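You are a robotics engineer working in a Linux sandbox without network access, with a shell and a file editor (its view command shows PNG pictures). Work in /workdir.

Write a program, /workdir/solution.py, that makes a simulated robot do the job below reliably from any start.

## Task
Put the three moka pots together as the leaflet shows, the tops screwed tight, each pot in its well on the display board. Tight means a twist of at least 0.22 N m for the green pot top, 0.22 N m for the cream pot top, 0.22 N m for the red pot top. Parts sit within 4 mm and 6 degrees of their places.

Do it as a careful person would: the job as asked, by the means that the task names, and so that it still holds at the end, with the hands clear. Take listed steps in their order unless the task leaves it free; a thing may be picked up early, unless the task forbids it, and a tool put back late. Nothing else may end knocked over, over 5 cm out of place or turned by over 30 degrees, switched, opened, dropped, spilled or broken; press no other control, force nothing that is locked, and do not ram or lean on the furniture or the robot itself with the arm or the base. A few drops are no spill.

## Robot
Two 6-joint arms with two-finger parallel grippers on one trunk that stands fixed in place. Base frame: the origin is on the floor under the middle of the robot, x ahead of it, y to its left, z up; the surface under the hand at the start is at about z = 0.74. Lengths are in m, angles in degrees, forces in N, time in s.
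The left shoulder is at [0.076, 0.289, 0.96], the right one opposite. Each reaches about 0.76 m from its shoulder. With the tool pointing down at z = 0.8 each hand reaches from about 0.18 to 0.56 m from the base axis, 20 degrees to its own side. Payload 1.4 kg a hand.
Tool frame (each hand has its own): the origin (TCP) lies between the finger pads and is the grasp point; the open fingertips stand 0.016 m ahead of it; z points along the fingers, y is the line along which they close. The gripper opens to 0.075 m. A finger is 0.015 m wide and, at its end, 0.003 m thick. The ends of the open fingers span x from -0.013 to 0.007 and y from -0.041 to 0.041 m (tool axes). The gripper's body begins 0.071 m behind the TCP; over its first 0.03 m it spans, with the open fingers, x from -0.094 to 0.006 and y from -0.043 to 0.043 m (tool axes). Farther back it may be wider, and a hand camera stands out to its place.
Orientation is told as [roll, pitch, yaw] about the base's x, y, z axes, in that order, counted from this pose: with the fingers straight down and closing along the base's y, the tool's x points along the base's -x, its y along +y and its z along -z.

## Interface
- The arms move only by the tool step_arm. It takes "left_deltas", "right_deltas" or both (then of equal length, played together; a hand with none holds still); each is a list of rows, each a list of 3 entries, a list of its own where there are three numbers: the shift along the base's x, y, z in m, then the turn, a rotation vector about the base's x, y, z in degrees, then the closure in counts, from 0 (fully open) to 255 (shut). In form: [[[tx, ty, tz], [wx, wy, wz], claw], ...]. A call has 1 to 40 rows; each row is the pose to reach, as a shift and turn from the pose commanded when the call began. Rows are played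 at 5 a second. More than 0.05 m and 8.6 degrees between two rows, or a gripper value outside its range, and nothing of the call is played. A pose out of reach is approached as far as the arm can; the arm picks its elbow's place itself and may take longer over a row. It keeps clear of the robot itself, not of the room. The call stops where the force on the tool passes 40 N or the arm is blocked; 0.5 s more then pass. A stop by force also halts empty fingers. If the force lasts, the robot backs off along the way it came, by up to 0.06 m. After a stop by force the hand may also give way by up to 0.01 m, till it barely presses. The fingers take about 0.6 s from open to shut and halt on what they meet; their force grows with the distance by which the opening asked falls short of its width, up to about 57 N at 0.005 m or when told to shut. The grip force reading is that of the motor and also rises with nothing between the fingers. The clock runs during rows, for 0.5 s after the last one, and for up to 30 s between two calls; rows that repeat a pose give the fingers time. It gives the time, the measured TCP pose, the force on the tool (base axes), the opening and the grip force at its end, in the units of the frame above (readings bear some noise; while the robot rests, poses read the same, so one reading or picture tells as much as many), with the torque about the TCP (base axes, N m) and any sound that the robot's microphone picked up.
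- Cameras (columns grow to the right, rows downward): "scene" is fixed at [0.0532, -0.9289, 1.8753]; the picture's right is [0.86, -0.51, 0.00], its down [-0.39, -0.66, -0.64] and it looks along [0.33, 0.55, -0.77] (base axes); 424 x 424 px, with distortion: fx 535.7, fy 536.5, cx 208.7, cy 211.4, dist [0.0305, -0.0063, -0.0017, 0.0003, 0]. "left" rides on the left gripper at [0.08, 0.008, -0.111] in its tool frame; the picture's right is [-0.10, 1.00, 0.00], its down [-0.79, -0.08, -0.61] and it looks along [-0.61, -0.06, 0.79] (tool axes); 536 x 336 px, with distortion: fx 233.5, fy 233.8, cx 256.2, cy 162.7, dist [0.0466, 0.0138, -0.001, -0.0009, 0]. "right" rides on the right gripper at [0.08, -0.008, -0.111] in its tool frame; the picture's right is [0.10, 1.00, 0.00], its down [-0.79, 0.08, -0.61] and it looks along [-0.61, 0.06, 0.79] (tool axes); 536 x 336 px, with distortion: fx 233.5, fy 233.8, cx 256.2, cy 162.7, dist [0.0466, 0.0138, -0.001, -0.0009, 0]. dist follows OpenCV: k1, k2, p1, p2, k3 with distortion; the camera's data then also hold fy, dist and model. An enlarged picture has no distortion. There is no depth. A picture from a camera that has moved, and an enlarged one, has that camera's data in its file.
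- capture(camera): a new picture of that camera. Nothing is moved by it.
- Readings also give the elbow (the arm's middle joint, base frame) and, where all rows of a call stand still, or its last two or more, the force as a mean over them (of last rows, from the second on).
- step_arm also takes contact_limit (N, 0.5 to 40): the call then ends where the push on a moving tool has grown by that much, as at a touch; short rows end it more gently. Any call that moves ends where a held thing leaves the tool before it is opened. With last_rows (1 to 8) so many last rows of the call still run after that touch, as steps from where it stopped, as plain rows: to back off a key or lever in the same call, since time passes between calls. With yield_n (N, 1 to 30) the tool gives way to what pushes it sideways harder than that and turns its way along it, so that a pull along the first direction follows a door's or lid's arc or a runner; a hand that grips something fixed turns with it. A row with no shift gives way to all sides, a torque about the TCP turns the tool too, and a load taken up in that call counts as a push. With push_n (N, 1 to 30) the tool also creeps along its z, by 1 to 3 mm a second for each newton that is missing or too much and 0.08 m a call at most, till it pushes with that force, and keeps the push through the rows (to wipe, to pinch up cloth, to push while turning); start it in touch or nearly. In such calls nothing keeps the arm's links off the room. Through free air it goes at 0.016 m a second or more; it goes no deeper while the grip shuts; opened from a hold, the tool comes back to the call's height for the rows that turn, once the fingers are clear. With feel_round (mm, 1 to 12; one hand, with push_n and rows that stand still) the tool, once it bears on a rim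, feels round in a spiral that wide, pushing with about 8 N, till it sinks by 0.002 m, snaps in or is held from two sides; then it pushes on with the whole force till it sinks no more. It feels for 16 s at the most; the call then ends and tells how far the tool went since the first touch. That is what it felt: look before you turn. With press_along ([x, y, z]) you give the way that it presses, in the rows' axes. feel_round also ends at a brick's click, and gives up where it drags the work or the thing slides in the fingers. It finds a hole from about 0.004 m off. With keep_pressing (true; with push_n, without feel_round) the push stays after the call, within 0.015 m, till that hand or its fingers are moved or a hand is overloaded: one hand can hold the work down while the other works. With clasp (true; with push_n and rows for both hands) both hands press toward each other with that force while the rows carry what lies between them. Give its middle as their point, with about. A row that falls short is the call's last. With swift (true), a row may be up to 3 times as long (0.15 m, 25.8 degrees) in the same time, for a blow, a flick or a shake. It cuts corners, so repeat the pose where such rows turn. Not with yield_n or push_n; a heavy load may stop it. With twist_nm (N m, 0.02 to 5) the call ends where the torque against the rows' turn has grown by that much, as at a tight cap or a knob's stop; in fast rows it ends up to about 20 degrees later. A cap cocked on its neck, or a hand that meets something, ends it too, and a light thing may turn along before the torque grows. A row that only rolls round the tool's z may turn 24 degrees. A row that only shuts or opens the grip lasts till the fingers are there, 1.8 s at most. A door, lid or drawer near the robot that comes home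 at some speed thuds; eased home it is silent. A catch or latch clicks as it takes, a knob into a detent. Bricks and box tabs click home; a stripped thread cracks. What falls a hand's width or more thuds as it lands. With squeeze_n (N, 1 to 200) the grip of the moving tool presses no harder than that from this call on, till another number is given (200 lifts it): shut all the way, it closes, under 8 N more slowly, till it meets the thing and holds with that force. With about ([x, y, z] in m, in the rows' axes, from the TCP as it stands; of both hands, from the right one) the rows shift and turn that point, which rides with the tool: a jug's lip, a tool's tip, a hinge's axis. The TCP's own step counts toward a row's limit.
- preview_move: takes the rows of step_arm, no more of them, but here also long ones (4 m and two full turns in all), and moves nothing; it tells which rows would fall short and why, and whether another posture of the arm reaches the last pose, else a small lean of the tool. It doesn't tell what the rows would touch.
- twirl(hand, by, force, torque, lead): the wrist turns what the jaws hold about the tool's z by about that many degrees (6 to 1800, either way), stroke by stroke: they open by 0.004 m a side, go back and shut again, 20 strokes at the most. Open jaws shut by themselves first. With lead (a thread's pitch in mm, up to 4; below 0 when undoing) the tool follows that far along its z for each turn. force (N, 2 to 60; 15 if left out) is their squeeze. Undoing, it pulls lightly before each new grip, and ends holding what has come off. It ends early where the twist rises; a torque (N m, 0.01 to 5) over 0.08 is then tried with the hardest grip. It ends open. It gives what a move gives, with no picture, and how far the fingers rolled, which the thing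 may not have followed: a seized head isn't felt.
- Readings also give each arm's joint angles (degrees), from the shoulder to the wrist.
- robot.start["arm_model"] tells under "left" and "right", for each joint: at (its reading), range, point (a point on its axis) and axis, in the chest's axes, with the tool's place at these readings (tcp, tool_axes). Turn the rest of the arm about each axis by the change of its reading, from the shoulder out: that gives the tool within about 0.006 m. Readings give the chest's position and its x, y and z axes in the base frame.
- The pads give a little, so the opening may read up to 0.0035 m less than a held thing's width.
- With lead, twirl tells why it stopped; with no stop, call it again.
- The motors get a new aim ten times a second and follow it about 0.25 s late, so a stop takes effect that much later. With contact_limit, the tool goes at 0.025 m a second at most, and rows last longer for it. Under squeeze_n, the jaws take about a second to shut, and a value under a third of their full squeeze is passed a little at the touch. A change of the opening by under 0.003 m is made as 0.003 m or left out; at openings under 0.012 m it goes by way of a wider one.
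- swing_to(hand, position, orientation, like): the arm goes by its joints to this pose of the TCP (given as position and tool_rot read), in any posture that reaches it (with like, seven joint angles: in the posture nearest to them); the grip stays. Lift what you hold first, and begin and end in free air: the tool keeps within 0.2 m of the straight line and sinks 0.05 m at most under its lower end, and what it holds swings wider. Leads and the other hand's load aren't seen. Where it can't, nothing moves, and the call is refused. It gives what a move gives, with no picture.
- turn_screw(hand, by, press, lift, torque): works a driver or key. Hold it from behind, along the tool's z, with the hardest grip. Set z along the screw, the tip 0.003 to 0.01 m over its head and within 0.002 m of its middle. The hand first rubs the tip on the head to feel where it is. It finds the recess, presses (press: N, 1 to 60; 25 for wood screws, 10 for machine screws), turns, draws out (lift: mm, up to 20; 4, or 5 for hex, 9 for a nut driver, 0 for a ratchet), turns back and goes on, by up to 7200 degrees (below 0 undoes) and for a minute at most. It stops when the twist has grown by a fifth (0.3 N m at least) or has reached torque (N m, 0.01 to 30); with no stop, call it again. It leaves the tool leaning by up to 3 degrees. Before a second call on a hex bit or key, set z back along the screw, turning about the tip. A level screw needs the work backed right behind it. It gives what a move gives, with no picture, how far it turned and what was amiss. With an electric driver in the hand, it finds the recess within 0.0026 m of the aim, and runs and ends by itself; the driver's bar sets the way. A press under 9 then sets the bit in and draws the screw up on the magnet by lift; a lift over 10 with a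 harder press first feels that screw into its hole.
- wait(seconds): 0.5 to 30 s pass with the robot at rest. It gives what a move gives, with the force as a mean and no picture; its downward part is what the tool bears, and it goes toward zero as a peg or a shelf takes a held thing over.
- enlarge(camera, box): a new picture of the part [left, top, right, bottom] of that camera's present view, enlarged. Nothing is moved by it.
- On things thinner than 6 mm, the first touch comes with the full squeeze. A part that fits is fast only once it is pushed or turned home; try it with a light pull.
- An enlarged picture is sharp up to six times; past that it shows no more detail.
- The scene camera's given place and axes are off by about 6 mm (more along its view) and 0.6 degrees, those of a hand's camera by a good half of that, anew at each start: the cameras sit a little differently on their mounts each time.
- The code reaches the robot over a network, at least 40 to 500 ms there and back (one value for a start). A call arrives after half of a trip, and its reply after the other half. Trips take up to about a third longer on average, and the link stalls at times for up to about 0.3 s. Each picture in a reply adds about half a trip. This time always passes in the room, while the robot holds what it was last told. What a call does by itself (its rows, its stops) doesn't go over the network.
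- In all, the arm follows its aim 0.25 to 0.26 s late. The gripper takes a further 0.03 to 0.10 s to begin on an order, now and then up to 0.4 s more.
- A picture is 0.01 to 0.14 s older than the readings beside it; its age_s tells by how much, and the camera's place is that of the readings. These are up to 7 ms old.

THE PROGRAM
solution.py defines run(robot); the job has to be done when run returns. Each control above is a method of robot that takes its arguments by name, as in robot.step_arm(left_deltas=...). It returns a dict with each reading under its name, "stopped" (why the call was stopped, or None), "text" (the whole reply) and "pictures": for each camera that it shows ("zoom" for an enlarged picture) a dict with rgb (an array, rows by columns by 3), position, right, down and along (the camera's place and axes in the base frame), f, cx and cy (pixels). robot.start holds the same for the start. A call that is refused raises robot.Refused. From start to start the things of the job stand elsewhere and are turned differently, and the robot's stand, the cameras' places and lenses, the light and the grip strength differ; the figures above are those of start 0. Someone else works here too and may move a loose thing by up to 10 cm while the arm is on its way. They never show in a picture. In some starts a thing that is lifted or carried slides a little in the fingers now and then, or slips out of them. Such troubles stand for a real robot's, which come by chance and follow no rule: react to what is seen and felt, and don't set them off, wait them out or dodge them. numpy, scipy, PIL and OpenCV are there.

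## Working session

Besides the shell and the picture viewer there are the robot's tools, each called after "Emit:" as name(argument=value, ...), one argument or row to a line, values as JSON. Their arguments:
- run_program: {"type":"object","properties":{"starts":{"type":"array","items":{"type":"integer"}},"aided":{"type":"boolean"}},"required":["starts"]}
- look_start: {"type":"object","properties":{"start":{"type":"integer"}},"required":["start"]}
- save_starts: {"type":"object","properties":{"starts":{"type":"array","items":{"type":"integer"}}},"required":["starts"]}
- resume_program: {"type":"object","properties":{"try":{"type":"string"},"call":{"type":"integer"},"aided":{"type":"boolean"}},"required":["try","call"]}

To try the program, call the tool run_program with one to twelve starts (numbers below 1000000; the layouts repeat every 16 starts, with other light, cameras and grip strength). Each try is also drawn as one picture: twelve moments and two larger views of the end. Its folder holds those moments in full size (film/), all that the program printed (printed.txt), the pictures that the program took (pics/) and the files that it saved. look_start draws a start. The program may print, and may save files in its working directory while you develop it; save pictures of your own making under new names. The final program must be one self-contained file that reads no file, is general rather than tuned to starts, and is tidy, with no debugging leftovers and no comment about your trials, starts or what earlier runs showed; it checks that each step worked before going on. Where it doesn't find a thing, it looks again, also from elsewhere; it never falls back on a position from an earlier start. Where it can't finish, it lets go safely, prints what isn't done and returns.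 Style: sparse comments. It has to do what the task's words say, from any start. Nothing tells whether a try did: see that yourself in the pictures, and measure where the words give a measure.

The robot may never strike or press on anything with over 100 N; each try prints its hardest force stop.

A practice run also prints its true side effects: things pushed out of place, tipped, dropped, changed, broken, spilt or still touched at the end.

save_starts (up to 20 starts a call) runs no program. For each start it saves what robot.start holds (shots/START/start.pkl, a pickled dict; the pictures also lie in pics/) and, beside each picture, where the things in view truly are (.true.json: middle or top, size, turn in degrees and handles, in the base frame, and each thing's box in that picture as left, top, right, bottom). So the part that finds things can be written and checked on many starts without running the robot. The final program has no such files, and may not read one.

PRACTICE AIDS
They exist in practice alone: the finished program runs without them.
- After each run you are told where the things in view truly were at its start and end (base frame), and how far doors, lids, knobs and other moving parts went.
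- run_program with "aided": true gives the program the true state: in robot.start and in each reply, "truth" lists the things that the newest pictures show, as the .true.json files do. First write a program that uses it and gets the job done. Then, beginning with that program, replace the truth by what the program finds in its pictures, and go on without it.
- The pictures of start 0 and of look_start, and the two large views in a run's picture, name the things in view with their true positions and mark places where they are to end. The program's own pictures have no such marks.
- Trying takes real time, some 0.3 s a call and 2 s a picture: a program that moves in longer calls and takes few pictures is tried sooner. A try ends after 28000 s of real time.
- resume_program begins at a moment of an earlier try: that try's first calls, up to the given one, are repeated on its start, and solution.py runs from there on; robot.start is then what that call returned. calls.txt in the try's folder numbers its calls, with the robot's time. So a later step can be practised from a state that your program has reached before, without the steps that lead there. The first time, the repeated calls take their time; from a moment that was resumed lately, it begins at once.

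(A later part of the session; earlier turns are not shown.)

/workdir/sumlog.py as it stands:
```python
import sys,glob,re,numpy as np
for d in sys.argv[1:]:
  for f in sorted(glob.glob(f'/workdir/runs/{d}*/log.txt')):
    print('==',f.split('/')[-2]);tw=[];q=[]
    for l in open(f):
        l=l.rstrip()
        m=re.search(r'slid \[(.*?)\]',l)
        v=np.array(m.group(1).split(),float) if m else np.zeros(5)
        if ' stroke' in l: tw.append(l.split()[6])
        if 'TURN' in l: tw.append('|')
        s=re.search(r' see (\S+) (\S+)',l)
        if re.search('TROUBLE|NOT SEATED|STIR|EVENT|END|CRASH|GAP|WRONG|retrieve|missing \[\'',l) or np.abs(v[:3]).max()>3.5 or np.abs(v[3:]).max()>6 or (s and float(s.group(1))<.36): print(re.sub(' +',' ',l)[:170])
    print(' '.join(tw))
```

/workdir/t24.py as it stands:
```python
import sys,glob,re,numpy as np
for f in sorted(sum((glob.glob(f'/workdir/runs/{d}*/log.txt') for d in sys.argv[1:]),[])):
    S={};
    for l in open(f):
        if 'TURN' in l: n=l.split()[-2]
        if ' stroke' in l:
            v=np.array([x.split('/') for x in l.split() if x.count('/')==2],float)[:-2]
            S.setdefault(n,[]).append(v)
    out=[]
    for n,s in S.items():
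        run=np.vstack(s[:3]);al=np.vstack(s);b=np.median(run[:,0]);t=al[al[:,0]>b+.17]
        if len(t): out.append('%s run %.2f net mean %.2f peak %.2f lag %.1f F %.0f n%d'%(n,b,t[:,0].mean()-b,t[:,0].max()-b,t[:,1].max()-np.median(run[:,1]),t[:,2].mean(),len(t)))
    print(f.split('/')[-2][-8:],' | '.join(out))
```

```bash
cd /workdir; python sumlog.py 044; python t24.py 044
```

```text
== 044_start173
#18 p16 t9 identify 1 missing ['green top'] [] median err [ 7.4 -11. 0. ]
#339 p98 t613 TROUBLE in look the cream top is not where it was
#353 p102 t633 retrieve True cream top [ 330.8 -426.4 740.4] tilt 0.2 yaw 7 | err [ 1.7 -7.1 0.4] tilt 0 yaw 7
#538 p131 t1035 see 0.00 0.00 display board [ 305.9 -136.6 740.3] tilt 0.0 yaw -92 | err [ 3.9 -5.6 0.3] tilt 0 yaw -92
#597 p146 t1144 END cpu 126 []
| 0.07 0.06 0.03 0.39 0.46 | 0.08 0.11 0.10 0.29 0.41 | 0.09 0.10 0.08 0.30 0.42
== 044_start174
#17 p15 t8 identify 1 missing ['cream top', 'red top'] WRONG ['display board', 'small boiler', 'small funnel', 'small plate', 'green top', 'green lid', 'medium boiler', '
#98 p40 t190 see 0.53 0.72 small boiler [ 358.9 266.7 843.5] tilt 4.2 yaw -23 | err [ 7.9 -4.3 3.5] tilt 1 yaw 82 slid [ 4.2 0.4 1. 0.2 2.8]
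#100 p41 t192 see 0.73 0.77 small boiler [ 326.6 165.7 811.5] tilt 0.9 yaw -25 | err [13.6 -8.3 2.5] tilt 2 yaw 81 slid [ 6.5 -0.2 -1.7 0.1 1.2]
#103 p42 t196 see 0.76 0.83 small boiler [ 346.3 157.7 769.5] tilt 0.7 yaw -24 | err [15.3 -8.3 0.5] tilt 1 yaw 81 slid [ 7.5 -0.5 -2.9 0.3 0.3]
#354 p98 t664 TROUBLE in look the cream top is not where it was
#379 p106 t700 retrieve True cream top [ 275.3 -303.4 740.5] tilt 0.2 yaw -91 | err [14.1 -8.4 0.5] tilt 0 yaw -91
#667 p153 t1308 END cpu 125 []
| 0.04 0.06 0.05 0.27 0.49 0.51 | 0.05 0.05 0.05 0.32 0.40 0.38 | 0.05 0.07 0.03 0.26 0.31 0.36 0.27
== 044_start175
#67 p33 t108 TROUBLE in look the medium boiler is not where it was
#81 p37 t122 retrieve True medium boiler [ 326.5 286.2 738.6] tilt 0.2 yaw 0 | err [-2.5 12.2 -1.4] tilt 0 yaw -23
#588 p136 t932 see 0.00 0.00 display board [ 344.9 47.5 740.4] tilt 0.0 yaw -88 | err [-0.1 12.5 0.4] tilt 0 yaw -89
#647 p151 t1013 END cpu 121 []
| 0.11 0.13 0.12 0.39 0.42 0.39 | 0.08 0.10 0.08 0.23 0.34 0.53 | 0.04 | 0.05 0.00 0.09 0.32 0.38 0.40
== 044_start176
#139 p51 t235 TROUBLE in look the medium funnel is not where it was
#158 p59 t259 retrieve True medium funnel [ 385. 224.8 743. ] tilt 60.9 | err [-24. 9.8 31. ] tilt 61 yaw -101
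#178 p64 t325 STIR l lag [ 2.5 -6.1 8.5] -0.1 F [-4.2 6.2 5.5] Tz 0.02 gap 51.1
#181 p65 t328 see 0.63 0.87 medium funnel [ 356. -163.7 825.7] tilt 10.6 | err [-6. -8.7 6.7] tilt 12 yaw -95 slid [ 0.3 1.2 0. -1.6 -11.7]
#189 p67 t343 NOT SEATED medium funnel [ 4.9 -4. 8.3] 15.0 base medium boiler [ 352.4 -155.7 751.5] tilt 0.3 yaw -32 | err [-7.6 -5.7 -0.5] tilt 0 yaw 171
#189 p67 t343 EVENT press home
#196 p68 t359 EVENT {'stopped': "stopped in row 4 (right hand): the force on the tool changed by as much as was asked; the commanded pose now lies on the row's line, as f
#196 p68 t359 TROUBLE in play stopped in row 4 (right hand): the force on the tool changed by as much as was asked; the commanded pose now lies on the row's line, as far 
#200 p69 t363 NOT SEATED medium funnel [ 3. -0.7 10.1] 14.1 base medium boiler [ 351.4 -156.1 751.5] tilt 0.3 yaw -32 | err [-8.6 -6.1 -0.5] tilt 0 yaw 171
#203 p70 t368 NOT SEATED medium funnel [ 2.8 -0.8 10.2] 14.0 base medium boiler [ 351.5 -156.1 751.5] tilt 0.3 yaw -32 | err [-8.5 -6.1 -0.5] tilt 0 yaw 171
#645 p149 t1130 see 0.00 0.00 display board [ 345.5 -161.6 740.2] tilt 0.0 yaw -93 | err [-8.5 -5.6 0.2] tilt 0 yaw -93
#702 p164 t1212 END cpu 221 []
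| 0.06 0.06 0.06 0.23 0.41 0.48 0.44 | 0.08 0.08 0.06 0.30 0.37 0.43 | 0.05 0.05 0.03 0.23 0.25 0.33
== 044_start177
#565 p130 t936 see 0.00 0.00 display board [323.2 -56.4 740.2] tilt 0.1 yaw -92 | err [ 1.2 11.6 0.2] tilt 0 yaw -92
#625 p145 t1019 END cpu 110 []
| 0.06 0.08 0.09 0.38 0.50 0.39 | 0.08 0.10 0.07 0.34 0.46 | 0.02 0.06 0.10 0.23 0.34 0.35 0.36 | 0.12
== 044_start178
#15 p13 t7 identify 1 missing [] WRONG ['large boiler', 'large plate'] median err [ 3.8 10.4 0. ]
#550 p125 t875 see 0.00 0.00 display board [276.1 -17.3 740.4] tilt 0.0 yaw -97 | err [ 2.1 7.7 0.4] tilt 0 yaw -97
#608 p140 t956 END cpu 115 []
| 0.04 0.03 0.00 0.30 0.45 0.42 | 0.04 0.03 0.07 0.26 0.46 0.42 0.48 | 0.06 0.08 0.07 0.28 0.42
== 044_start179
#536 p128 t862 see 0.00 0.00 display board [354.1 -82.9 740.4] tilt 0.0 yaw -92 | err [-2.9 4.1 0.4] tilt 0 yaw -92
#595 p143 t946 END cpu 110 []
| 0.08 0.04 0.08 0.33 0.39 | 0.06 0.09 0.08 0.34 0.41 0.38 | 0.05 0.10 0.13 0.31 0.39
start173 red run 0.10 net mean 0.46 peak 0.49 lag 2.6 F 21 n3 | cream run 0.10 net mean 0.33 peak 0.38 lag 2.8 F 23 n5 | green run 0.11 net mean 0.31 peak 0.39 lag 2.3 F 26 n5
start174 red run 0.08 net mean 0.39 peak 0.50 lag 3.0 F 20 n14 | cream run 0.05 net mean 0.38 peak 0.44 lag 2.8 F 23 n10 | green run 0.07 net mean 0.29 peak 0.40 lag 2.4 F 26 n17
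start175 red run 0.12 net mean 0.40 peak 0.53 lag 3.3 F 21 n9 | cream run 0.09 net mean 0.36 peak 0.49 lag 2.9 F 23 n10 | green run 0.08 net mean 0.32 peak 0.40 lag 2.8 F 26 n10
start176 red run 0.07 net mean 0.36 peak 0.54 lag 2.6 F 20 n16 | cream run 0.09 net mean 0.37 peak 0.44 lag 2.8 F 23 n10 | green run 0.08 net mean 0.28 peak 0.38 lag 2.2 F 27 n13
start177 red run 0.10 net mean 0.40 peak 0.47 lag 2.9 F 20 n11 | cream run 0.11 net mean 0.36 peak 0.43 lag 2.6 F 24 n5 | green run 0.09 net mean 0.32 peak 0.39 lag 2.5 F 26 n15
start178 red run 0.06 net mean 0.39 peak 0.50 lag 2.8 F 20 n12 | cream run 0.07 net mean 0.36 peak 0.44 lag 2.8 F 22 n16 | green run 0.08 net mean 0.36 peak 0.44 lag 2.5 F 26 n4
start179 red run 0.08 net mean 0.36 peak 0.39 lag 2.1 F 19 n3 | cream run 0.10 net mean 0.33 peak 0.40 lag 2.8 F 23 n13 | green run 0.11 net mean 0.33 peak 0.39 lag 2.3 F 26 n4/workdir/sumlog.py:12: SyntaxWarning: invalid escape sequence '\['
  if re.search('TROUBLE|NOT SEATED|STIR|EVENT|END|CRASH|GAP|WRONG|retrieve|missing \[\'',l) or np.abs(v[:3]).max()>3.5 or np.abs(v[3:]).max()>6 or (s and float(s.group(1))<.36): print(re.sub(' +',' ',l)[:170])
```

Emit:
run_program(
  starts=[180,181,182,183,184,185,186],
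  aided=true,
)

```text
start 180: the program ran to its end; ended at 997 s after 606 calls; force stops 0; side effects: none; picture: runs/045_start180/film.png
truly, at the start (base frame, m): beech display board middle [0.304, -0.147, 0.749], turned -91.0 degrees; small boiler middle [0.521, 0.077, 0.766], turned -86.0 degrees; small coffee funnel middle [0.535, -0.191, 0.768], turned -92.0 degrees; small filter plate middle [0.467, -0.029, 0.762], turned -92.0 degrees; green pot lid middle [0.396, -0.614, 0.754], turned -80.0 degrees; medium boiler middle [0.299, 0.13, 0.77], turned -48.0 degrees; medium coffee funnel middle [0.541, -0.031, 0.772], turned -92.0 degrees; medium filter plate middle [0.464, -0.109, 0.762], turned -92.0 degrees; cream pot lid middle [0.305, 0.3, 0.754], turned -180.0 degrees; large boiler middle [0.421, 0.189, 0.774], turned -88.0 degrees; large coffee funnel middle [0.538, -0.111, 0.776], turned -92.0 degrees; large filter plate middle [0.461, -0.189, 0.762], turned -92.0 degrees; red pot lid middle [0.472, 0.331, 0.754], turned 97.0 degrees; green pot top middle [0.462, -0.324, 0.773], turned -32.0 degrees; cream pot top middle [0.315, -0.439, 0.777], turned 168.0 degrees; red pot top middle [0.535, -0.494, 0.781], turned -71.0 degrees
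truly, at the end (base frame, m): beech display board middle [0.303, -0.147, 0.749], turned -91.0 degrees; small boiler middle [0.312, -0.013, 0.778], turned -163.0 degrees; green pot lid middle [0.312, -0.013, 0.869], turned 14.0 degrees; medium boiler middle [0.309, -0.143, 0.782], turned -114.0 degrees; cream pot lid middle [0.308, -0.142, 0.885], turned 70.0 degrees; large boiler middle [0.304, -0.278, 0.786], turned -150.0 degrees; red pot lid middle [0.304, -0.279, 0.901], turned 46.0 degrees; green pot top middle [0.312, -0.024, 0.827], turned -90.0 degrees; cream pot top middle [0.309, -0.153, 0.839], turned -89.0 degrees; red pot top middle [0.304, -0.289, 0.851], turned -89.0 degrees
all three pots are put together

start 181: the program ran to its end; ended at 1096 s after 645 calls; force stops 0; side effects: none; picture: runs/045_start181/film.png
truly, at the start (base frame, m): beech display board middle [0.335, -0.109, 0.749], turned -85.0 degrees; small boiler middle [0.465, 0.115, 0.766], turned -94.0 degrees; small coffee funnel middle [0.562, -0.204, 0.762], turned -66.0 degrees; small filter plate middle [0.461, -0.04, 0.762], turned -90.0 degrees; green pot lid middle [0.284, -0.394, 0.754], turned -14.0 degrees; medium boiler middle [0.306, 0.158, 0.77], turned -88.0 degrees; medium coffee funnel middle [0.562, -0.096, 0.766], turned -107.0 degrees; medium filter plate middle [0.461, -0.12, 0.762], turned -90.0 degrees; cream pot lid middle [0.301, 0.278, 0.754], turned -52.0 degrees; large boiler middle [0.431, 0.234, 0.774], turned 164.0 degrees; large coffee funnel middle [0.575, 0.161, 0.77], turned 97.0 degrees; large filter plate middle [0.461, -0.2, 0.762], turned -90.0 degrees; red pot lid middle [0.574, 0.328, 0.754], turned 96.0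 degrees; green pot top middle [0.535, -0.319, 0.773], turned -51.0 degrees; cream pot top middle [0.401, -0.441, 0.777], turned 65.0 degrees; red pot top middle [0.547, -0.458, 0.781], turned -94.0 degrees
truly, at the end (base frame, m): beech display board middle [0.333, -0.109, 0.749], turned -85.0 degrees; small boiler middle [0.326, 0.025, 0.778], turned -164.0 degrees; green pot lid middle [0.325, 0.026, 0.869], turned -20.0 degrees; medium boiler middle [0.337, -0.105, 0.782], turned 69.0 degrees; cream pot lid middle [0.337, -0.104, 0.885], turned -62.0 degrees; large boiler middle [0.349, -0.238, 0.786], turned 122.0 degrees; red pot lid middle [0.35, -0.239, 0.901], turned 31.0 degrees; green pot top middle [0.326, 0.014, 0.827], turned -86.0 degrees; cream pot top middle [0.338, -0.115, 0.839], turned -85.0 degrees; red pot top middle [0.351, -0.249, 0.851], turned -83.0 degrees
all three pots are put together

start 182: the program ran to its end; ended at 1156 s after 721 calls; force stops 0; side effects: none; picture: runs/045_start182/film.png
truly, at the start (base frame, m): beech display board middle [0.338, -0.11, 0.749], turned -89.0 degrees; small boiler middle [0.457, 0.161, 0.766], turned 128.0 degrees; small coffee funnel middle [0.569, -0.225, 0.762], turned -39.0 degrees; small filter plate middle [0.461, -0.04, 0.762], turned -90.0 degrees; green pot lid middle [0.311, -0.55, 0.754], turned -67.0 degrees; medium boiler middle [0.341, 0.149, 0.77], turned -31.0 degrees; medium coffee funnel middle [0.572, -0.033, 0.766], turned -175.0 degrees; medium filter plate middle [0.461, -0.12, 0.762], turned -90.0 degrees; cream pot lid middle [0.348, 0.311, 0.754], turned 3.0 degrees; large boiler middle [0.631, 0.213, 0.774], turned 80.0 degrees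; large coffee funnel middle [0.535, -0.12, 0.776], turned -90.0 degrees; large filter plate middle [0.461, -0.2, 0.762], turned -90.0 degrees; red pot lid middle [0.47, 0.303, 0.754], turned -66.0 degrees; green pot top middle [0.529, -0.336, 0.773], turned -4.0 degrees; cream pot top middle [0.329, -0.418, 0.777], turned 0.0 degrees; red pot top middle [0.455, -0.533, 0.781], turned 27.0 degrees
truly, at the end (base frame, m): beech display board middle [0.336, -0.11, 0.749], turned -89.0 degrees; small boiler middle [0.34, 0.026, 0.778], turned -2.0 degrees; green pot lid middle [0.34, 0.026, 0.869], turned 125.0 degrees; medium boiler middle [0.34, -0.106, 0.782], turned 78.0 degrees; cream pot lid middle [0.341, -0.105, 0.885], turned -67.0 degrees; large boiler middle [0.342, -0.241, 0.786], turned -8.0 degrees; red pot lid middle [0.342, -0.242, 0.901], turned -126.0 degrees; green pot top middle [0.34, 0.015, 0.827], turned -90.0 degrees; cream pot top middle [0.34, -0.117, 0.839], turned -90.0 degrees; red pot top middle [0.342, -0.252, 0.851], turned -87.0 degrees
cream lid: stopped in row 6 (left hand): the held thing left the tool; the commanded pose is now the measured one
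cream lid: stopped in row 4 (left hand): the held thing left the tool; the commanded pose is now the measured one
all three pots are put together

start 183: the program ran to its end; ended at 932 s after 604 calls; force stops 0; side effects: none; picture: runs/045_start183/film.png
truly, at the start (base frame, m): beech display board middle [0.275, -0.072, 0.749], turned -94.0 degrees; small boiler middle [0.43, 0.15, 0.766], turned -70.0 degrees; small coffee funnel middle [0.479, -0.171, 0.768], turned -99.0 degrees; small filter plate middle [0.431, -0.001, 0.762], turned -99.0 degrees; green pot lid middle [0.257, -0.494, 0.754], turned 106.0 degrees; medium boiler middle [0.344, 0.286, 0.77], turned 150.0 degrees; medium coffee funnel middle [0.536, 0.084, 0.766], turned 102.0 degrees; medium filter plate middle [0.418, -0.08, 0.762], turned -99.0 degrees; cream pot lid middle [0.301, 0.397, 0.754], turned 118.0 degrees; large boiler middle [0.473, 0.315, 0.774], turned 108.0 degrees; large coffee funnel middle [0.541, 0.167, 0.77], turned -164.0 degrees; large filter plate middle [0.406, -0.159, 0.762], turned -99.0 degrees; red pot lid middle [0.441, 0.436, 0.754], turned 72.0 degrees; green pot top middle [0.394, -0.516, 0.773], turned -111.0 degrees; cream pot top middle [0.308, -0.375, 0.777], turned -180.0 degrees; red pot top middle [0.465, -0.3, 0.781], turned -1.0 degrees
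truly, at the end (base frame, m): beech display board middle [0.274, -0.072, 0.749], turned -94.0 degrees; small boiler middle [0.289, 0.061, 0.778], turned -135.0 degrees; green pot lid middle [0.288, 0.062, 0.869], turned 114.0 degrees; medium boiler middle [0.279, -0.067, 0.782], turned 146.0 degrees; cream pot lid middle [0.28, -0.067, 0.885], turned 138.0 degrees; large boiler middle [0.27, -0.203, 0.786], turned -56.0 degrees; red pot lid middle [0.27, -0.203, 0.901], turned -14.0 degrees; green pot top middle [0.288, 0.05, 0.827], turned -96.0 degrees; cream pot top middle [0.278, -0.077, 0.839], turned -95.0 degrees; red pot top middle [0.27, -0.214, 0.851], turned -94.0 degrees
all three pots are put together

start 184: the program ran to its end; ended at 914 s after 592 calls; force stops 0; side effects: none; picture: runs/045_start184/film.png
truly, at the start (base frame, m): beech display board middle [0.291, -0.014, 0.749], turned -87.0 degrees; small boiler middle [0.372, 0.41, 0.766], turned 55.0 degrees; small coffee funnel middle [0.485, -0.1, 0.768], turned -90.0 degrees; small filter plate middle [0.411, 0.06, 0.762], turned -90.0 degrees; green pot lid middle [0.273, -0.433, 0.754], turned 165.0 degrees; medium boiler middle [0.244, 0.25, 0.77], turned -93.0 degrees; medium coffee funnel middle [0.485, 0.06, 0.772], turned -90.0 degrees; medium filter plate middle [0.411, -0.02, 0.762], turned -90.0 degrees; cream pot lid middle [0.255, 0.428, 0.754], turned 18.0 degrees; large boiler middle [0.37, 0.276, 0.774], turned -106.0 degrees; large coffee funnel middle [0.509, 0.182, 0.77], turned 100.0 degrees; large filter plate middle [0.411, -0.1, 0.762], turned -90.0 degrees; red pot lid middle [0.628, 0.324, 0.754], turned -149.0 degrees; green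 pot top middle [0.439, -0.204, 0.773], turned 13.0 degrees; cream pot top middle [0.29, -0.331, 0.777], turned 11.0 degrees; red pot top middle [0.457, -0.366, 0.781], turned -68.0 degrees
truly, at the end (base frame, m): beech display board middle [0.29, -0.014, 0.749], turned -87.0 degrees; small boiler middle [0.289, 0.121, 0.778], turned -108.0 degrees; green pot lid middle [0.288, 0.12, 0.869], turned -84.0 degrees; medium boiler middle [0.294, -0.01, 0.782], turned 139.0 degrees; cream pot lid middle [0.294, -0.01, 0.885], turned -77.0 degrees; large boiler middle [0.301, -0.145, 0.786], turned 168.0 degrees; red pot lid middle [0.302, -0.145, 0.901], turned 148.0 degrees; green pot top middle [0.29, 0.11, 0.827], turned -85.0 degrees; cream pot top middle [0.295, -0.021, 0.839], turned -88.0 degrees; red pot top middle [0.302, -0.156, 0.851], turned -87.0 degrees
all three pots are put together

start 185: the program ran to its end; ended at 1085 s after 621 calls; force stops 0; side effects: none; picture: runs/045_start185/film.png
truly, at the start (base frame, m): beech display board middle [0.247, 0.083, 0.749], turned -93.0 degrees; small boiler middle [0.573, 0.256, 0.766], turned 17.0 degrees; small coffee funnel middle [0.504, -0.092, 0.768], turned -86.0 degrees; small filter plate middle [0.419, 0.063, 0.762], turned -86.0 degrees; green pot lid middle [0.247, -0.44, 0.754], turned 3.0 degrees; medium boiler middle [0.334, 0.386, 0.77], turned -178.0 degrees; medium coffee funnel middle [0.493, 0.068, 0.772], turned -86.0 degrees; medium filter plate middle [0.424, -0.017, 0.762], turned -86.0 degrees; cream pot lid middle [0.223, 0.388, 0.754], turned -76.0 degrees; large boiler middle [0.412, 0.249, 0.774], turned 157.0 degrees; large coffee funnel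 middle [0.498, -0.012, 0.776], turned -86.0 degrees; large filter plate middle [0.43, -0.097, 0.762], turned -86.0 degrees; red pot lid middle [0.478, 0.368, 0.754], turned -22.0 degrees; green pot top middle [0.447, -0.245, 0.773], turned 3.0 degrees; cream pot top middle [0.261, -0.237, 0.777], turned 13.0 degrees; red pot top middle [0.398, -0.416, 0.781], turned 140.0 degrees
truly, at the end (base frame, m): beech display board middle [0.246, 0.083, 0.749], turned -93.0 degrees; small boiler middle [0.258, 0.217, 0.778], turned 126.0 degrees; green pot lid middle [0.259, 0.217, 0.869], turned 154.0 degrees; medium boiler middle [0.25, 0.087, 0.782], turned -84.0 degrees; cream pot lid middle [0.249, 0.088, 0.885], turned 166.0 degrees; large boiler middle [0.245, -0.048, 0.786], turned 178.0 degrees; red pot lid middle [0.246, -0.048, 0.901], turned -93.0 degrees; green pot top middle [0.258, 0.206, 0.827], turned -92.0 degrees; cream pot top middle [0.25, 0.076, 0.839], turned -93.0 degrees; red pot top middle [0.244, -0.059, 0.851], turned -93.0 degrees
all three pots are put together

start 186: the program ran to its end; ended at 1133 s after 655 calls; force stops 0; side effects: none; picture: runs/045_start186/film.png
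truly, at the start (base frame, m): beech display board middle [0.316, -0.137, 0.749], turned 93.0 degrees; small boiler middle [0.475, 0.181, 0.766], turned 158.0 degrees; small coffee funnel middle [0.53, -0.127, 0.768], turned -83.0 degrees; small filter plate middle [0.436, 0.023, 0.762], turned -83.0 degrees; green pot lid middle [0.427, -0.495, 0.754], turned -40.0 degrees; medium boiler middle [0.67, 0.159, 0.77], turned 126.0 degrees; medium coffee funnel middle [0.509, 0.032, 0.772], turned -83.0 degrees; medium filter plate middle [0.446, -0.057, 0.762], turned -83.0 degrees; cream pot lid middle [0.325, 0.319, 0.754], turned -42.0 degrees; large boiler middle [0.282, 0.183, 0.774], turned 113.0 degrees; large coffee funnel middle [0.519, -0.047, 0.776], turned -83.0 degrees; large filter plate middle [0.456, -0.136, 0.762], turned -83.0 degrees; red pot lid middle [0.449, 0.33, 0.754], turned -178.0 degrees; green pot top middle [0.483, -0.307, 0.773], turned -171.0 degrees; cream pot top middle [0.307, -0.388, 0.777], turned -174.0 degrees; red pot top middle [0.575, -0.464, 0.781], turned -75.0 degrees
truly, at the end (base frame, m): beech display board middle [0.315, -0.138, 0.749], turned 92.0 degrees; small boiler middle [0.315, -0.274, 0.778], turned 43.0 degrees; green pot lid middle [0.314, -0.274, 0.869], turned -5.0 degrees; medium boiler middle [0.311, -0.144, 0.782], turned -28.0 degrees; cream pot lid middle [0.31, -0.145, 0.885], turned -139.0 degrees; large boiler middle [0.305, -0.009, 0.786], turned -123.0 degrees; red pot lid middle [0.304, -0.01, 0.901], turned 126.0 degrees; green pot top middle [0.314, -0.263, 0.827], turned 92.0 degrees; cream pot top middle [0.31, -0.133, 0.839], turned 94.0 degrees; red pot top middle [0.304, 0.001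, 0.851], turned 93.0 degrees
red top: the red top is not where it was
all three pots are put together
```

```bash
cd /workdir; python -W ignore sumlog.py 045 | grep -v "see 0.00 0.00 display"; python t24.py 045; grep -n -B6 -A3 "held thing left" runs/045_start182/log.txt | cut -c1-200 | grep -v "TROUBLE"
```

```text
== 045_start180
#16 p14 t9 identify 1 missing ['cream lid'] WRONG ['medium boiler', 'large boiler', 'red lid'] median err [-12. -13.3 0. ]
#606 p140 t997 END cpu 115 []
| 0.04 0.04 0.05 0.31 0.40 0.45 | 0.04 0.05 0.08 0.30 0.41 0.45 | -0.01 0.10 0.07 0.33 0.41
== 045_start181
#19 p17 t7 identify 1 missing ['green top'] WRONG ['large boiler', 'large plate'] median err [-5.7 2.2 0. ]
#645 p148 t1096 END cpu 113 []
| 0.10 0.02 0.06 0.36 0.36 0.40 | 0.07 0.00 0.06 0.19 0.39 0.36 0.47 | 0.16 | -0.00 0.04 -0.02 0.25 0.35 0.35
== 045_start182
#17 p15 t8 identify 1 missing [] WRONG ['cream lid', 'red lid'] median err [ 12.3 -18.6 -0. ]
#605 p136 t983 see 0.67 0.92 red lid [ 330.5 -222.1 941.5] tilt 0.4 | err [ 6.5 -11.1 1.5] tilt 1 yaw -127 slid [-2.7 1.3 -3.8 0. -0.4]
#608 p137 t986 see 0.77 0.94 red lid [ 346.8 -249.8 902.8] tilt 0.8 | err [ 6.8 -10.8 1.8] tilt 1 yaw -127 slid [-2.7 1.2 -3.8 0. -0.3]
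#625 p140 t1012 EVENT {'stopped': 'stopped in row 6 (left hand): the held thing left the tool; the commanded pose is now the measured one', 'stopped in row 6 (left hand)'
#625 p140 t1012 TROUBLE in play stopped in row 6 (left hand): the held thing left the tool; the commanded pose is now the measured one
#644 p148 t1033 retrieve True cream lid [ 440.6 203.7 740.6] tilt 0.6 | err [ 8.6 -13.3 0.6] tilt 0 yaw -27
#655 p150 t1060 EVENT {'stopped': 'stopped in row 4 (left hand): the held thing left the tool; the commanded pose is now the measured one', 'stopped in row 4 (left hand)'
#655 p150 t1060 TROUBLE in play stopped in row 4 (left hand): the held thing left the tool; the commanded pose is now the measured one
#697 p164 t1116 retrieve True cream lid [ 468.8 144.5 741.2] tilt 0.5 | err [ 8.8 -12.5 1.2] tilt 0 yaw -32
#714 p169 t1144 see 0.85 0.87 cream lid [ 347.7 -116.7 888. ] tilt 0.3 | err [ 6.7 -11.7 -0. ] tilt 0 yaw -67 slid [-1.8 0.1 -4.5 0.1 -0.1]
#721 p170 t1156 END cpu 132 []
| -0.00 -0.03 0.04 0.30 0.45 0.38 | 0.08 -0.03 0.01 0.24 0.36 0.43 0.52 | 0.09 | 0.06 0.00 0.02 0.27 0.37 0.35 0.38 | 0.15
== 045_start183
#18 p16 t7 identify 1 missing ['medium boiler', 'cream lid', 'red lid'] WRONG ['small plate', 'medium plate', 'large boiler'] median err [ 7.8 1.2 0. ]
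#604 p142 t932 END cpu 111 []
| 0.06 0.06 0.02 0.29 0.42 | 0.05 0.07 0.02 0.23 0.33 0.42 | 0.04 0.04 0.02 0.21 0.31 0.39
== 045_start184
#16 p14 t6 identify 1 missing ['green top'] [] median err [ 10. 4. 0.]
#592 p139 t914 END cpu 111 []
| 0.07 0.06 0.02 0.23 0.34 0.46 | 0.06 0.04 0.06 0.38 0.35 | 0.09 0.05 0.10 0.36 0.45
== 045_start185
#9 p7 t7 identify 1 missing ['small boiler', 'medium boiler', 'cream top', 'large boiler', 'red lid'] WRONG ['display board', 'small plate', 'medium plate', 'cream lid', 
#621 p137 t1085 END cpu 111 []
| 0.09 0.09 0.08 0.32 0.51 0.35 | 0.26 | 0.08 0.05 0.06 0.33 0.39 | 0.06 0.03 0.05 0.25 0.32 0.35 0.39
== 045_start186
#19 p17 t8 identify 1 missing [] WRONG ['cream lid'] median err [-3.3 7.2 -0. ]
#155 p57 t261 NOT SEATED medium funnel [ 3.2 -1. 10.8] 16.9 base medium boiler [ 307.2 -138.6 751.6] tilt 0.1 yaw -39 | err [-2.8 2.4 -0.4] tilt 0 yaw 88
#158 p58 t267 NOT SEATED medium funnel [ 3. -0.8 9.4] 17.2 base medium boiler [ 307.2 -138.2 751.6] tilt 0.1 yaw -39 | err [-2.8 2.8 -0.4] tilt 0 yaw 88
#158 p58 t267 EVENT press home
#165 p59 t282 EVENT {'stopped': "stopped in row 4 (right hand): the force on the tool changed by as much as was asked; the commanded pose now lies on the row's line, as f
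#165 p59 t282 TROUBLE in play stopped in row 4 (right hand): the force on the tool changed by as much as was asked; the commanded pose now lies on the row's line, as far 
#169 p60 t286 NOT SEATED medium funnel [ 3.3 -0.5 9.8] 16.7 base medium boiler [ 307.5 -137.2 751.8] tilt 0.2 yaw -39 | err [-2.5 3.8 -0.2] tilt 0 yaw 88
#172 p61 t291 NOT SEATED medium funnel [ 2.9 -0.9 10.1] 16.8 base medium boiler [ 307.5 -137.2 751.8] tilt 0.2 yaw -39 | err [-2.5 3.8 -0.2] tilt 0 yaw 88
#228 p78 t373 see 0.81 0.87 large plate [301.2 -3.4 880.7] tilt 0.3 | err [-2.8 4.6 -0.3] tilt 1 yaw -85 slid [ 0.8 0.5 -4.1 -0.2 -1.4]
#231 p79 t376 see 0.87 0.72 large plate [301.2 -3.4 833.2] tilt 0.2 | err [-2.8 4.6 -0.8] tilt 2 yaw -85 slid [ 1.1 0.5 -4.5 -0.4 -1.4]
#290 p96 t453 TROUBLE in look the red top is not where it was
#300 p100 t466 retrieve True red top [ 534.6 -391.4 739.6] tilt 0.3 yaw -79 | err [-1.1 4.9 -0.4] tilt 0 yaw -78
#621 p152 t1083 see 0.85 0.89 cream lid [375.3 -61.2 953.9] tilt 0.4 | err [-3.7 5.8 2.9] tilt 0 yaw -139 slid [-3.6 0.3 -3.9 -0.2 -0. ]
#623 p153 t1085 see 0.92 0.88 cream lid [ 297.7 -123.3 930. ] tilt 0.5 | err [-3.3 4.7 1. ] tilt 0 yaw -140 slid [-3.2 0.3 -4.9 -0.3 -0.6]
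#626 p154 t1088 see 0.90 0.90 cream lid [ 307.5 -140.2 885. ] tilt 0.4 | err [-2.5 3.8 1. ] tilt 1 yaw -139 slid [-2.8 0.2 -5.6 -0.1 -0.5]
#655 p161 t1133 END cpu 132 []
| 0.09 0.09 0.08 0.34 0.44 | 0.06 0.07 0.06 0.35 0.47 | 0.11 0.08 0.03 0.27 0.37 0.46 | 0.12
start180 red run 0.08 net mean 0.40 peak 0.51 lag 3.1 F 21 n11 | cream run 0.10 net mean 0.38 peak 0.51 lag 2.7 F 23 n10 | green run 0.08 net mean 0.37 peak 0.42 lag 2.1 F 27 n3
start181 red run 0.08 net mean 0.40 peak 0.54 lag 3.5 F 20 n10 | cream run 0.08 net mean 0.37 peak 0.53 lag 2.6 F 23 n17 | green run 0.06 net mean 0.33 peak 0.45 lag 2.8 F 26 n13
start182 red run 0.03 net mean 0.44 peak 0.50 lag 3.1 F 20 n12 | cream run 0.06 net mean 0.37 peak 0.51 lag 3.1 F 23 n15 | green run 0.07 net mean 0.34 peak 0.42 lag 2.6 F 26 n15
start183 red run 0.07 net mean 0.37 peak 0.40 lag 2.7 F 21 n4 | cream run 0.06 net mean 0.35 peak 0.47 lag 2.6 F 23 n10 | green run 0.07 net mean 0.35 peak 0.43 lag 2.5 F 26 n13
start184 red run 0.07 net mean 0.36 peak 0.49 lag 2.7 F 20 n12 | cream run 0.06 net mean 0.40 peak 0.47 lag 2.6 F 24 n5 | green run 0.10 net mean 0.38 peak 0.43 lag 2.4 F 26 n4
start185 red run 0.11 net mean 0.35 peak 0.43 lag 2.9 F 19 n10 | cream run 0.08 net mean 0.36 peak 0.39 lag 2.7 F 24 n6 | green run 0.08 net mean 0.33 peak 0.43 lag 2.4 F 26 n16
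start186 red run 0.08 net mean 0.38 peak 0.44 lag 2.9 F 21 n7 | cream run 0.08 net mean 0.39 peak 0.41 lag 2.8 F 23 n4 | green run 0.08 net mean 0.33 peak 0.42 lag 2.9 F 26 n13
313-#617 p139 t1001   see 1.00 1.00 cream lid [ 356.2  298.3  740.2] tilt 0.0 | err [  8.2 -12.7   0.2] tilt 0 yaw 3 
314-#620 p140 t1004   see 0.98 1.00 cream lid [ 356.2  298.3  740.2] tilt 0.0 | err [  8.2 -12.7   0.2] tilt 0 yaw 3 
315-#621 p140 t1006   creep miss [-1.1 -0.3  1.3] l lag [-0.6 -0.1  1.1] 0.3 F [-0.2  0.   2. ] Tz 0.02 gap 39.6
316-#622 p140 t1007   creep miss [ 0.5 -0.2 -0.7] l lag [-0.1 -0.3  0.4] 0.3 F [ 0.1 -0.5  2.8] Tz 0.03 gap 39.6
317-#623 p140 t1009   hold -1.2 l lag [ 0.2 -0.2  0.3] 0.1 F [-0.3 -1.2 -0.4] Tz 0.07 gap 14.8
318-#624 p140 t1010  put None yaw -55
319:#625 p140 t1012 EVENT {'stopped': 'stopped in row 6 (left hand): the held thing left the tool; the commanded pose is now the measured one', 'stopped in row 6 (left hand)': 'the held thing left the
321-#625 p140 t1012 RECOVER
322-#627 p140 t1015 FIND [ 455.6  167.3  740. ]
323-#644 p148 t1033 retrieve True cream lid [ 440.6  203.7  740.6] tilt 0.6 | err [  8.6 -13.3   0.6] tilt 0 yaw -27
--
326-#647 p149 t1048   see 1.00 1.00 cream lid [ 440.5  203.7  740.6] tilt 0.5 | err [  8.5 -13.3   0.6] tilt 0 yaw -27 
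327-#650 p150 t1051   see 0.98 1.00 cream lid [ 440.4  203.8  740.7] tilt 0.4 | err [  8.4 -13.2   0.7] tilt 0 yaw -27 
328-#651 p150 t1053   creep miss [-0.   0.2 -1.2] l lag [-1.2 -0.  -0.2] 0.2 F [-4.6  0.2  1.8] Tz 0.02 gap 40.0
329-#652 p150 t1054   creep miss [ 1.1  0.8  0.4] l lag [-0.1  0.8  0.1] 0.4 F [-3.1  0.   2.2] Tz 0.02 gap 40.0
330-#653 p150 t1056   hold -1.2 l lag [-0.  -0.3  0.6] 0.2 F [ 0.3 -0.7  0.1] Tz 0.01 gap 14.8
331-#654 p150 t1058  put None yaw -55
332:#655 p150 t1060 EVENT {'stopped': 'stopped in row 4 (left hand): the held thing left the tool; the commanded pose is now the measured one', 'stopped in row 4 (left hand)': 'the held thing left the
334-#655 p150 t1060 RECOVER
335-#657 p150 t1062 PICK green lid right tilt 0 yaw -45 cost 11
336-#660 p151 t1070   see 0.93 1.00 green lid [ 317.1 -559.8  740.3] tilt 0.0 | err [ 6.1 -9.8  0.3] tilt 0 yaw -67 
```

```bash
cd /workdir; awk '/PICK medium funnel/{c++} c>=1 && !/PICK small funnel/{print} /PICK small funnel/{exit}' runs/045_start186/log.txt | cut -c1-230 | sed 's/  */ /g' | grep -v TROUBLE; echo; awk '/PICK medium funnel/{c++} c>=2 && !/PICK small funnel/{print} /PICK small funnel/{exit}' runs/044_start176/log.txt | cut -c1-200 | sed 's/  */ /g' | grep -v TROUBLE | head -24
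```

```text
#133 p51 t221 PICK medium funnel left tilt 20 yaw -31 cost 23
#136 p52 t233 see 0.73 1.00 medium funnel [ 504.9 36.8 746.3] tilt 0.1 | err [-4.1 4.8 0.3] tilt 0 yaw -83 
#139 p53 t236 see 0.84 1.00 medium funnel [ 505.1 36.9 746.3] tilt 0.1 | err [-3.9 4.9 0.3] tilt 0 yaw -83 
#140 p53 t238 creep miss [-1.1 0.2 -0.8] l lag [-0.6 -0.7 1.5] 0.3 F [ 3.9 -3.2 -0.1] Tz 0.02 gap 72.2
#141 p53 t239 creep miss [-0.4 0.9 -1. ] l lag [-1. 0.3 0.5] 0.3 F [-7.7 4.6 0.8] Tz 0.05 gap 72.2
#142 p53 t242 hold -0.8 l lag [-0.3 -0.9 0.8] 0.1 F [ 1.8 -1.1 0.6] Tz -0.03 gap 51.2
#143 p53 t244 put None yaw -61
#145 p54 t246 see 0.79 0.86 medium funnel [360.2 -49.8 897.7] tilt 1.2 | err [-3.8 2.2 -0.3] tilt 1 yaw -98 slid [ 1.1 -0.1 -0.3 -0.4 -1. ]
#145 p54 t246 see 0.68 0.93 medium boiler [ 307.9 -137.7 752. ] tilt 0.2 yaw -39 | err [-3.1 4.3 -0. ] tilt 0 yaw 88 
#147 p55 t248 see 0.76 0.85 medium funnel [ 300.7 -123.5 872.1] tilt 0.2 | err [-2.3 2.5 -0.9] tilt 0 yaw -113 slid [ 1.3 -0.1 -0.3 -0.5 -1.1]
#150 p56 t252 see 0.83 0.88 medium funnel [ 308.8 -136.3 826.9] tilt 0.4 | err [-3.2 2.7 0.9] tilt 1 yaw -112 slid [ 0.9 -0.1 0.3 -0.5 -0.8]
#151 p56 t255 creep miss [ 0.9 -0.1 -0.7] l lag [ 0.9 -0.4 0.1] -0.2 F [-5. 7.9 -0.6] Tz 0.01 gap 51.2
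#152 p56 t258 creep miss [ 0.8 -3.6 3.6] l lag [ 1.8 -4. 3.9] -0.1 F [ 4.8 -6.5 5.3] Tz 0.00 gap 51.2
#155 p57 t261 see 0.80 0.95 medium funnel [ 301. -128.6 773.9] tilt 17.0 | err [-7. 8.4 11.9] tilt 17 yaw -113 
#155 p57 t261 NOT SEATED medium funnel [ 3.2 -1. 10.8] 16.9 base medium boiler [ 307.2 -138.6 751.6] tilt 0.1 yaw -39 | err [-2.8 2.4 -0.4] tilt 0 yaw 88
#158 p58 t267 see 0.77 0.92 medium funnel [ 300.9 -127.7 772.5] tilt 17.3 | err [-7.1 9.3 10.5] tilt 17 yaw -113 
#158 p58 t267 NOT SEATED medium funnel [ 3. -0.8 9.4] 17.2 base medium boiler [ 307.2 -138.2 751.6] tilt 0.1 yaw -39 | err [-2.8 2.8 -0.4] tilt 0 yaw 88
#158 p58 t267 EVENT press home
#161 p59 t276 see 0.65 0.96 medium funnel [ 301.3 -126.7 773.4] tilt 17.4 | err [-6.7 10.3 11.4] tilt 17 yaw -113 
#164 p59 t280 creep miss [ 1. -0.4 0.4] r lag [ 1.1 -0.5 2. ] -0.1 F [ 0.1 0.4 5.2] Tz 0.00 gap 4.7
#165 p59 t282 EVENT {'stopped': "stopped in row 4 (right hand): the force on the tool changed by as much as was asked; the commanded pose now lies on the row's line, as far along as the tool got", 'stopped in row 4 (right hand)': 
#169 p60 t286 see 0.71 0.99 medium funnel [ 302. -126.9 773. ] tilt 16.9 | err [-6. 10.1 10. ] tilt 17 yaw -113 
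#169 p60 t286 NOT SEATED medium funnel [ 3.3 -0.5 9.8] 16.7 base medium boiler [ 307.5 -137.2 751.8] tilt 0.2 yaw -39 | err [-2.5 3.8 -0.2] tilt 0 yaw 88
#172 p61 t291 see 0.72 1.00 medium funnel [ 301.4 -127. 773.3] tilt 16.9 | err [-6.6 10. 10.3] tilt 17 yaw -113 
#172 p61 t291 NOT SEATED medium funnel [ 2.9 -0.9 10.1] 16.8 base medium boiler [ 307.5 -137.2 751.8] tilt 0.2 yaw -39 | err [-2.5 3.8 -0.2] tilt 0 yaw 88
#172 p61 t291 PICK medium funnel right tilt 0 yaw -44 cost 12
#174 p62 t296 see 0.63 0.97 medium funnel [ 301.7 -126.5 772.5] tilt 16.8 | err [-6.3 10.5 9.5] tilt 17 yaw -113 
#177 p63 t300 see 0.72 0.93 medium funnel [ 301.7 -126.8 772.8] tilt 16.8 | err [-6.3 10.2 9.8] tilt 17 yaw -113 
#178 p63 t302 creep miss [ 0.3 -0.2 -0.4] r lag [ 0.1 -1.7 -1. ] -0.1 F [ 0.1 -0.9 2.1] Tz 0.00 gap 72.5
#179 p63 t303 creep miss [ 0.5 -0.2 0.3] r lag [ 0.7 -1.9 -0.8] -0.1 F [-0.8 -0.5 2.9] Tz 0.02 gap 72.5
#180 p63 t306 hold -1.2 r lag [ 1. -2.6 -1.6] -0.2 F [-3.4 -0.7 -0.4] Tz 0.02 gap 50.8
#181 p63 t308 put None yaw 33
#183 p64 t311 see 0.77 0.85 medium funnel [ 383.5 -201.6 903. ] tilt 0.6 | err [-2.5 5.4 1. ] tilt 1 yaw -20 slid [ 1. -0. 0.5 -0.2 -0.1]
#183 p64 t311 see 0.61 0.96 medium boiler [ 307.9 -136.8 751.8] tilt 0.1 yaw -39 | err [-2.1 4.2 -0.2] tilt 0 yaw 88 
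#185 p65 t313 see 0.66 0.85 medium funnel [ 306.3 -135.1 871.8] tilt 0.6 | err [-1.7 4.9 -0.2] tilt 1 yaw -34 slid [ 1.1 0. 0.4 -0.2 -0.4]
#188 p66 t316 see 0.81 0.73 medium funnel [ 306.7 -137. 824.8] tilt 0.5 | err [-2.3 4. -0.2] tilt 1 yaw -34 slid [ 0.8 -0.1 0.9 -0.2 -0.1]
#189 p66 t318 creep miss [-0.2 -0.1 0.2] r lag [-0.1 -0.6 -0.7] -0.1 F [ 1.9 0. 0.7] Tz -0.01 gap 50.8
#190 p66 t322 creep miss [ 0.7 0.2 0.6] r lag [ 0.6 -0.4 -0.1] -0.1 F [-1.2 -0.1 1.5] Tz 0.02 gap 50.8
#193 p67 t324 see 0.78 0.92 medium funnel [ 308. -136.8 761.2] tilt 0.2 | err [-2. 4.2 0.2] tilt 0 yaw -34 
#193 p67 t324 seated medium funnel [ 0. 0.3 0.3] 0.1 base medium boiler [ 307.7 -137. 751.7] tilt 0.2 yaw -39 | err [-2.3 4. -0.3] tilt 0 yaw 88
#193 p67 t324 seated medium funnel [ 0. 0.3 0.3] 0.1 base medium boiler [ 307.7 -137. 751.7] tilt 0.2 yaw -39 | err [-2.3 4. -0.3] tilt 0 yaw 88

#158 p59 t259 PICK medium funnel left tilt 50 yaw -43 cost 55
#161 p60 t297 see 0.62 1.00 medium funnel [ 385. 224.8 743. ] tilt 60.9 | err [-24. 9.8 31. ] tilt 61 yaw -101 
#164 p61 t300 see 0.68 1.00 medium funnel [ 385. 224.8 743. ] tilt 60.9 | err [-24. 9.8 31. ] tilt 61 yaw -101 
#165 p61 t302 creep miss [ 0.3 0.2 -1.2] l lag [-0.7 -1.7 0.9] 0.5 F [-2.8 0.4 2. ] Tz 0.08 gap 72.0
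#166 p61 t304 creep miss [ 0.2 -0.2 0.5] l lag [-0.5 -1.9 1.3] 0.3 F [-1.4 0.5 1.8] Tz -0.01 gap 72.0
#167 p61 t306 hold -0.9 l lag [ 0. -0.6 0. ] 0.2 F [-0.6 0.6 0.7] Tz 0.01 gap 51.1
#168 p61 t307 put None yaw -57
#170 p62 t310 see 0.59 0.82 medium funnel [431. -66.9 874.3] tilt 1.0 | err [-9. -5.9 1.3] tilt 1 yaw -109 slid [ 0.2 1.1 0. -0.4 -1. ]
#170 p62 t310 see 0.66 0.82 medium boiler [ 351.4 -156.1 751.8] tilt 0.3 yaw -32 | err [-8.6 -5.1 -0.2] tilt 0 yaw 172 
#172 p63 t312 see 0.58 0.83 medium funnel [ 328.6 -122.1 855.8] tilt 2.9 | err [-9.4 -3.1 1.8] tilt 2 yaw -95 slid [-0.1 1.3 -0.5 -0.5 1.2]
#172 p63 t312 credible 10 doubt ['cream top 0.25']
#175 p64 t315 see 0.66 0.87 medium funnel [ 351.8 -157.1 827. ] tilt 1.6 | err [-9.2 -6.1 1. ] tilt 1 yaw -95 slid [ 0. 1.3 -0. -0.9 -0.7]
#176 p64 t317 creep miss [ 1.1 0.4 -0.8] l lag [-0.1 0.1 0.7] 0.0 F [-0.8 1.6 1. ] Tz -0.02 gap 51.1
#177 p64 t320 creep miss [ 3.2 -5.6 9.8] l lag [ 3.2 -5.6 10.7] -0.1 F [-1.2 2.7 8.2] Tz -0.01 gap 51.1
#178 p64 t325 STIR l lag [ 2.5 -6.1 8.5] -0.1 F [-4.2 6.2 5.5] Tz 0.02 gap 51.1
#181 p65 t328 see 0.63 0.87 medium funnel [ 356. -163.7 825.7] tilt 10.6 | err [-6. -8.7 6.7] tilt 12 yaw -95 slid [ 0.3 1.2 0. -1.6 -11.7]
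#181 p65 t328 credible 8 doubt ['cream top 0.27']
#182 p65 t330 creep miss [ 0.7 -1.5 0.7] l lag [-0.2 -0.9 0.8] -0.1 F [-4.1 6.5 -1.2] Tz 0.04 gap 51.1
#183 p65 t333 creep miss [ 1.3 -3. 3.7] l lag [ 1.1 -4. 4.5] -0.2 F [ 0.9 0.1 3.3] Tz 0.07 gap 51.1
#186 p66 t336 see 0.48 0.66 medium funnel [ 345.7 -144. 770.2] tilt 23.2 | err [-12.3 3. 7.2] tilt 15 yaw -95 
#189 p67 t343 see 0.64 0.84 medium funnel [ 346.9 -150.5 770.8] tilt 15.0 | err [-11.1 -3.5 7.8] tilt 15 yaw -95 
#189 p67 t343 NOT SEATED medium funnel [ 4.9 -4. 8.3] 15.0 base medium boiler [ 352.4 -155.7 751.5] tilt 0.3 yaw -32 | err [-7.6 -5.7 -0.5] tilt 0 yaw 171
#189 p67 t343 EVENT press home
#192 p68 t354 see 0.73 0.96 medium funnel [ 346.4 -147.4 772.5] tilt 15.2 | err [-11.6 -0.4 9.5] tilt 15 yaw -95 
```

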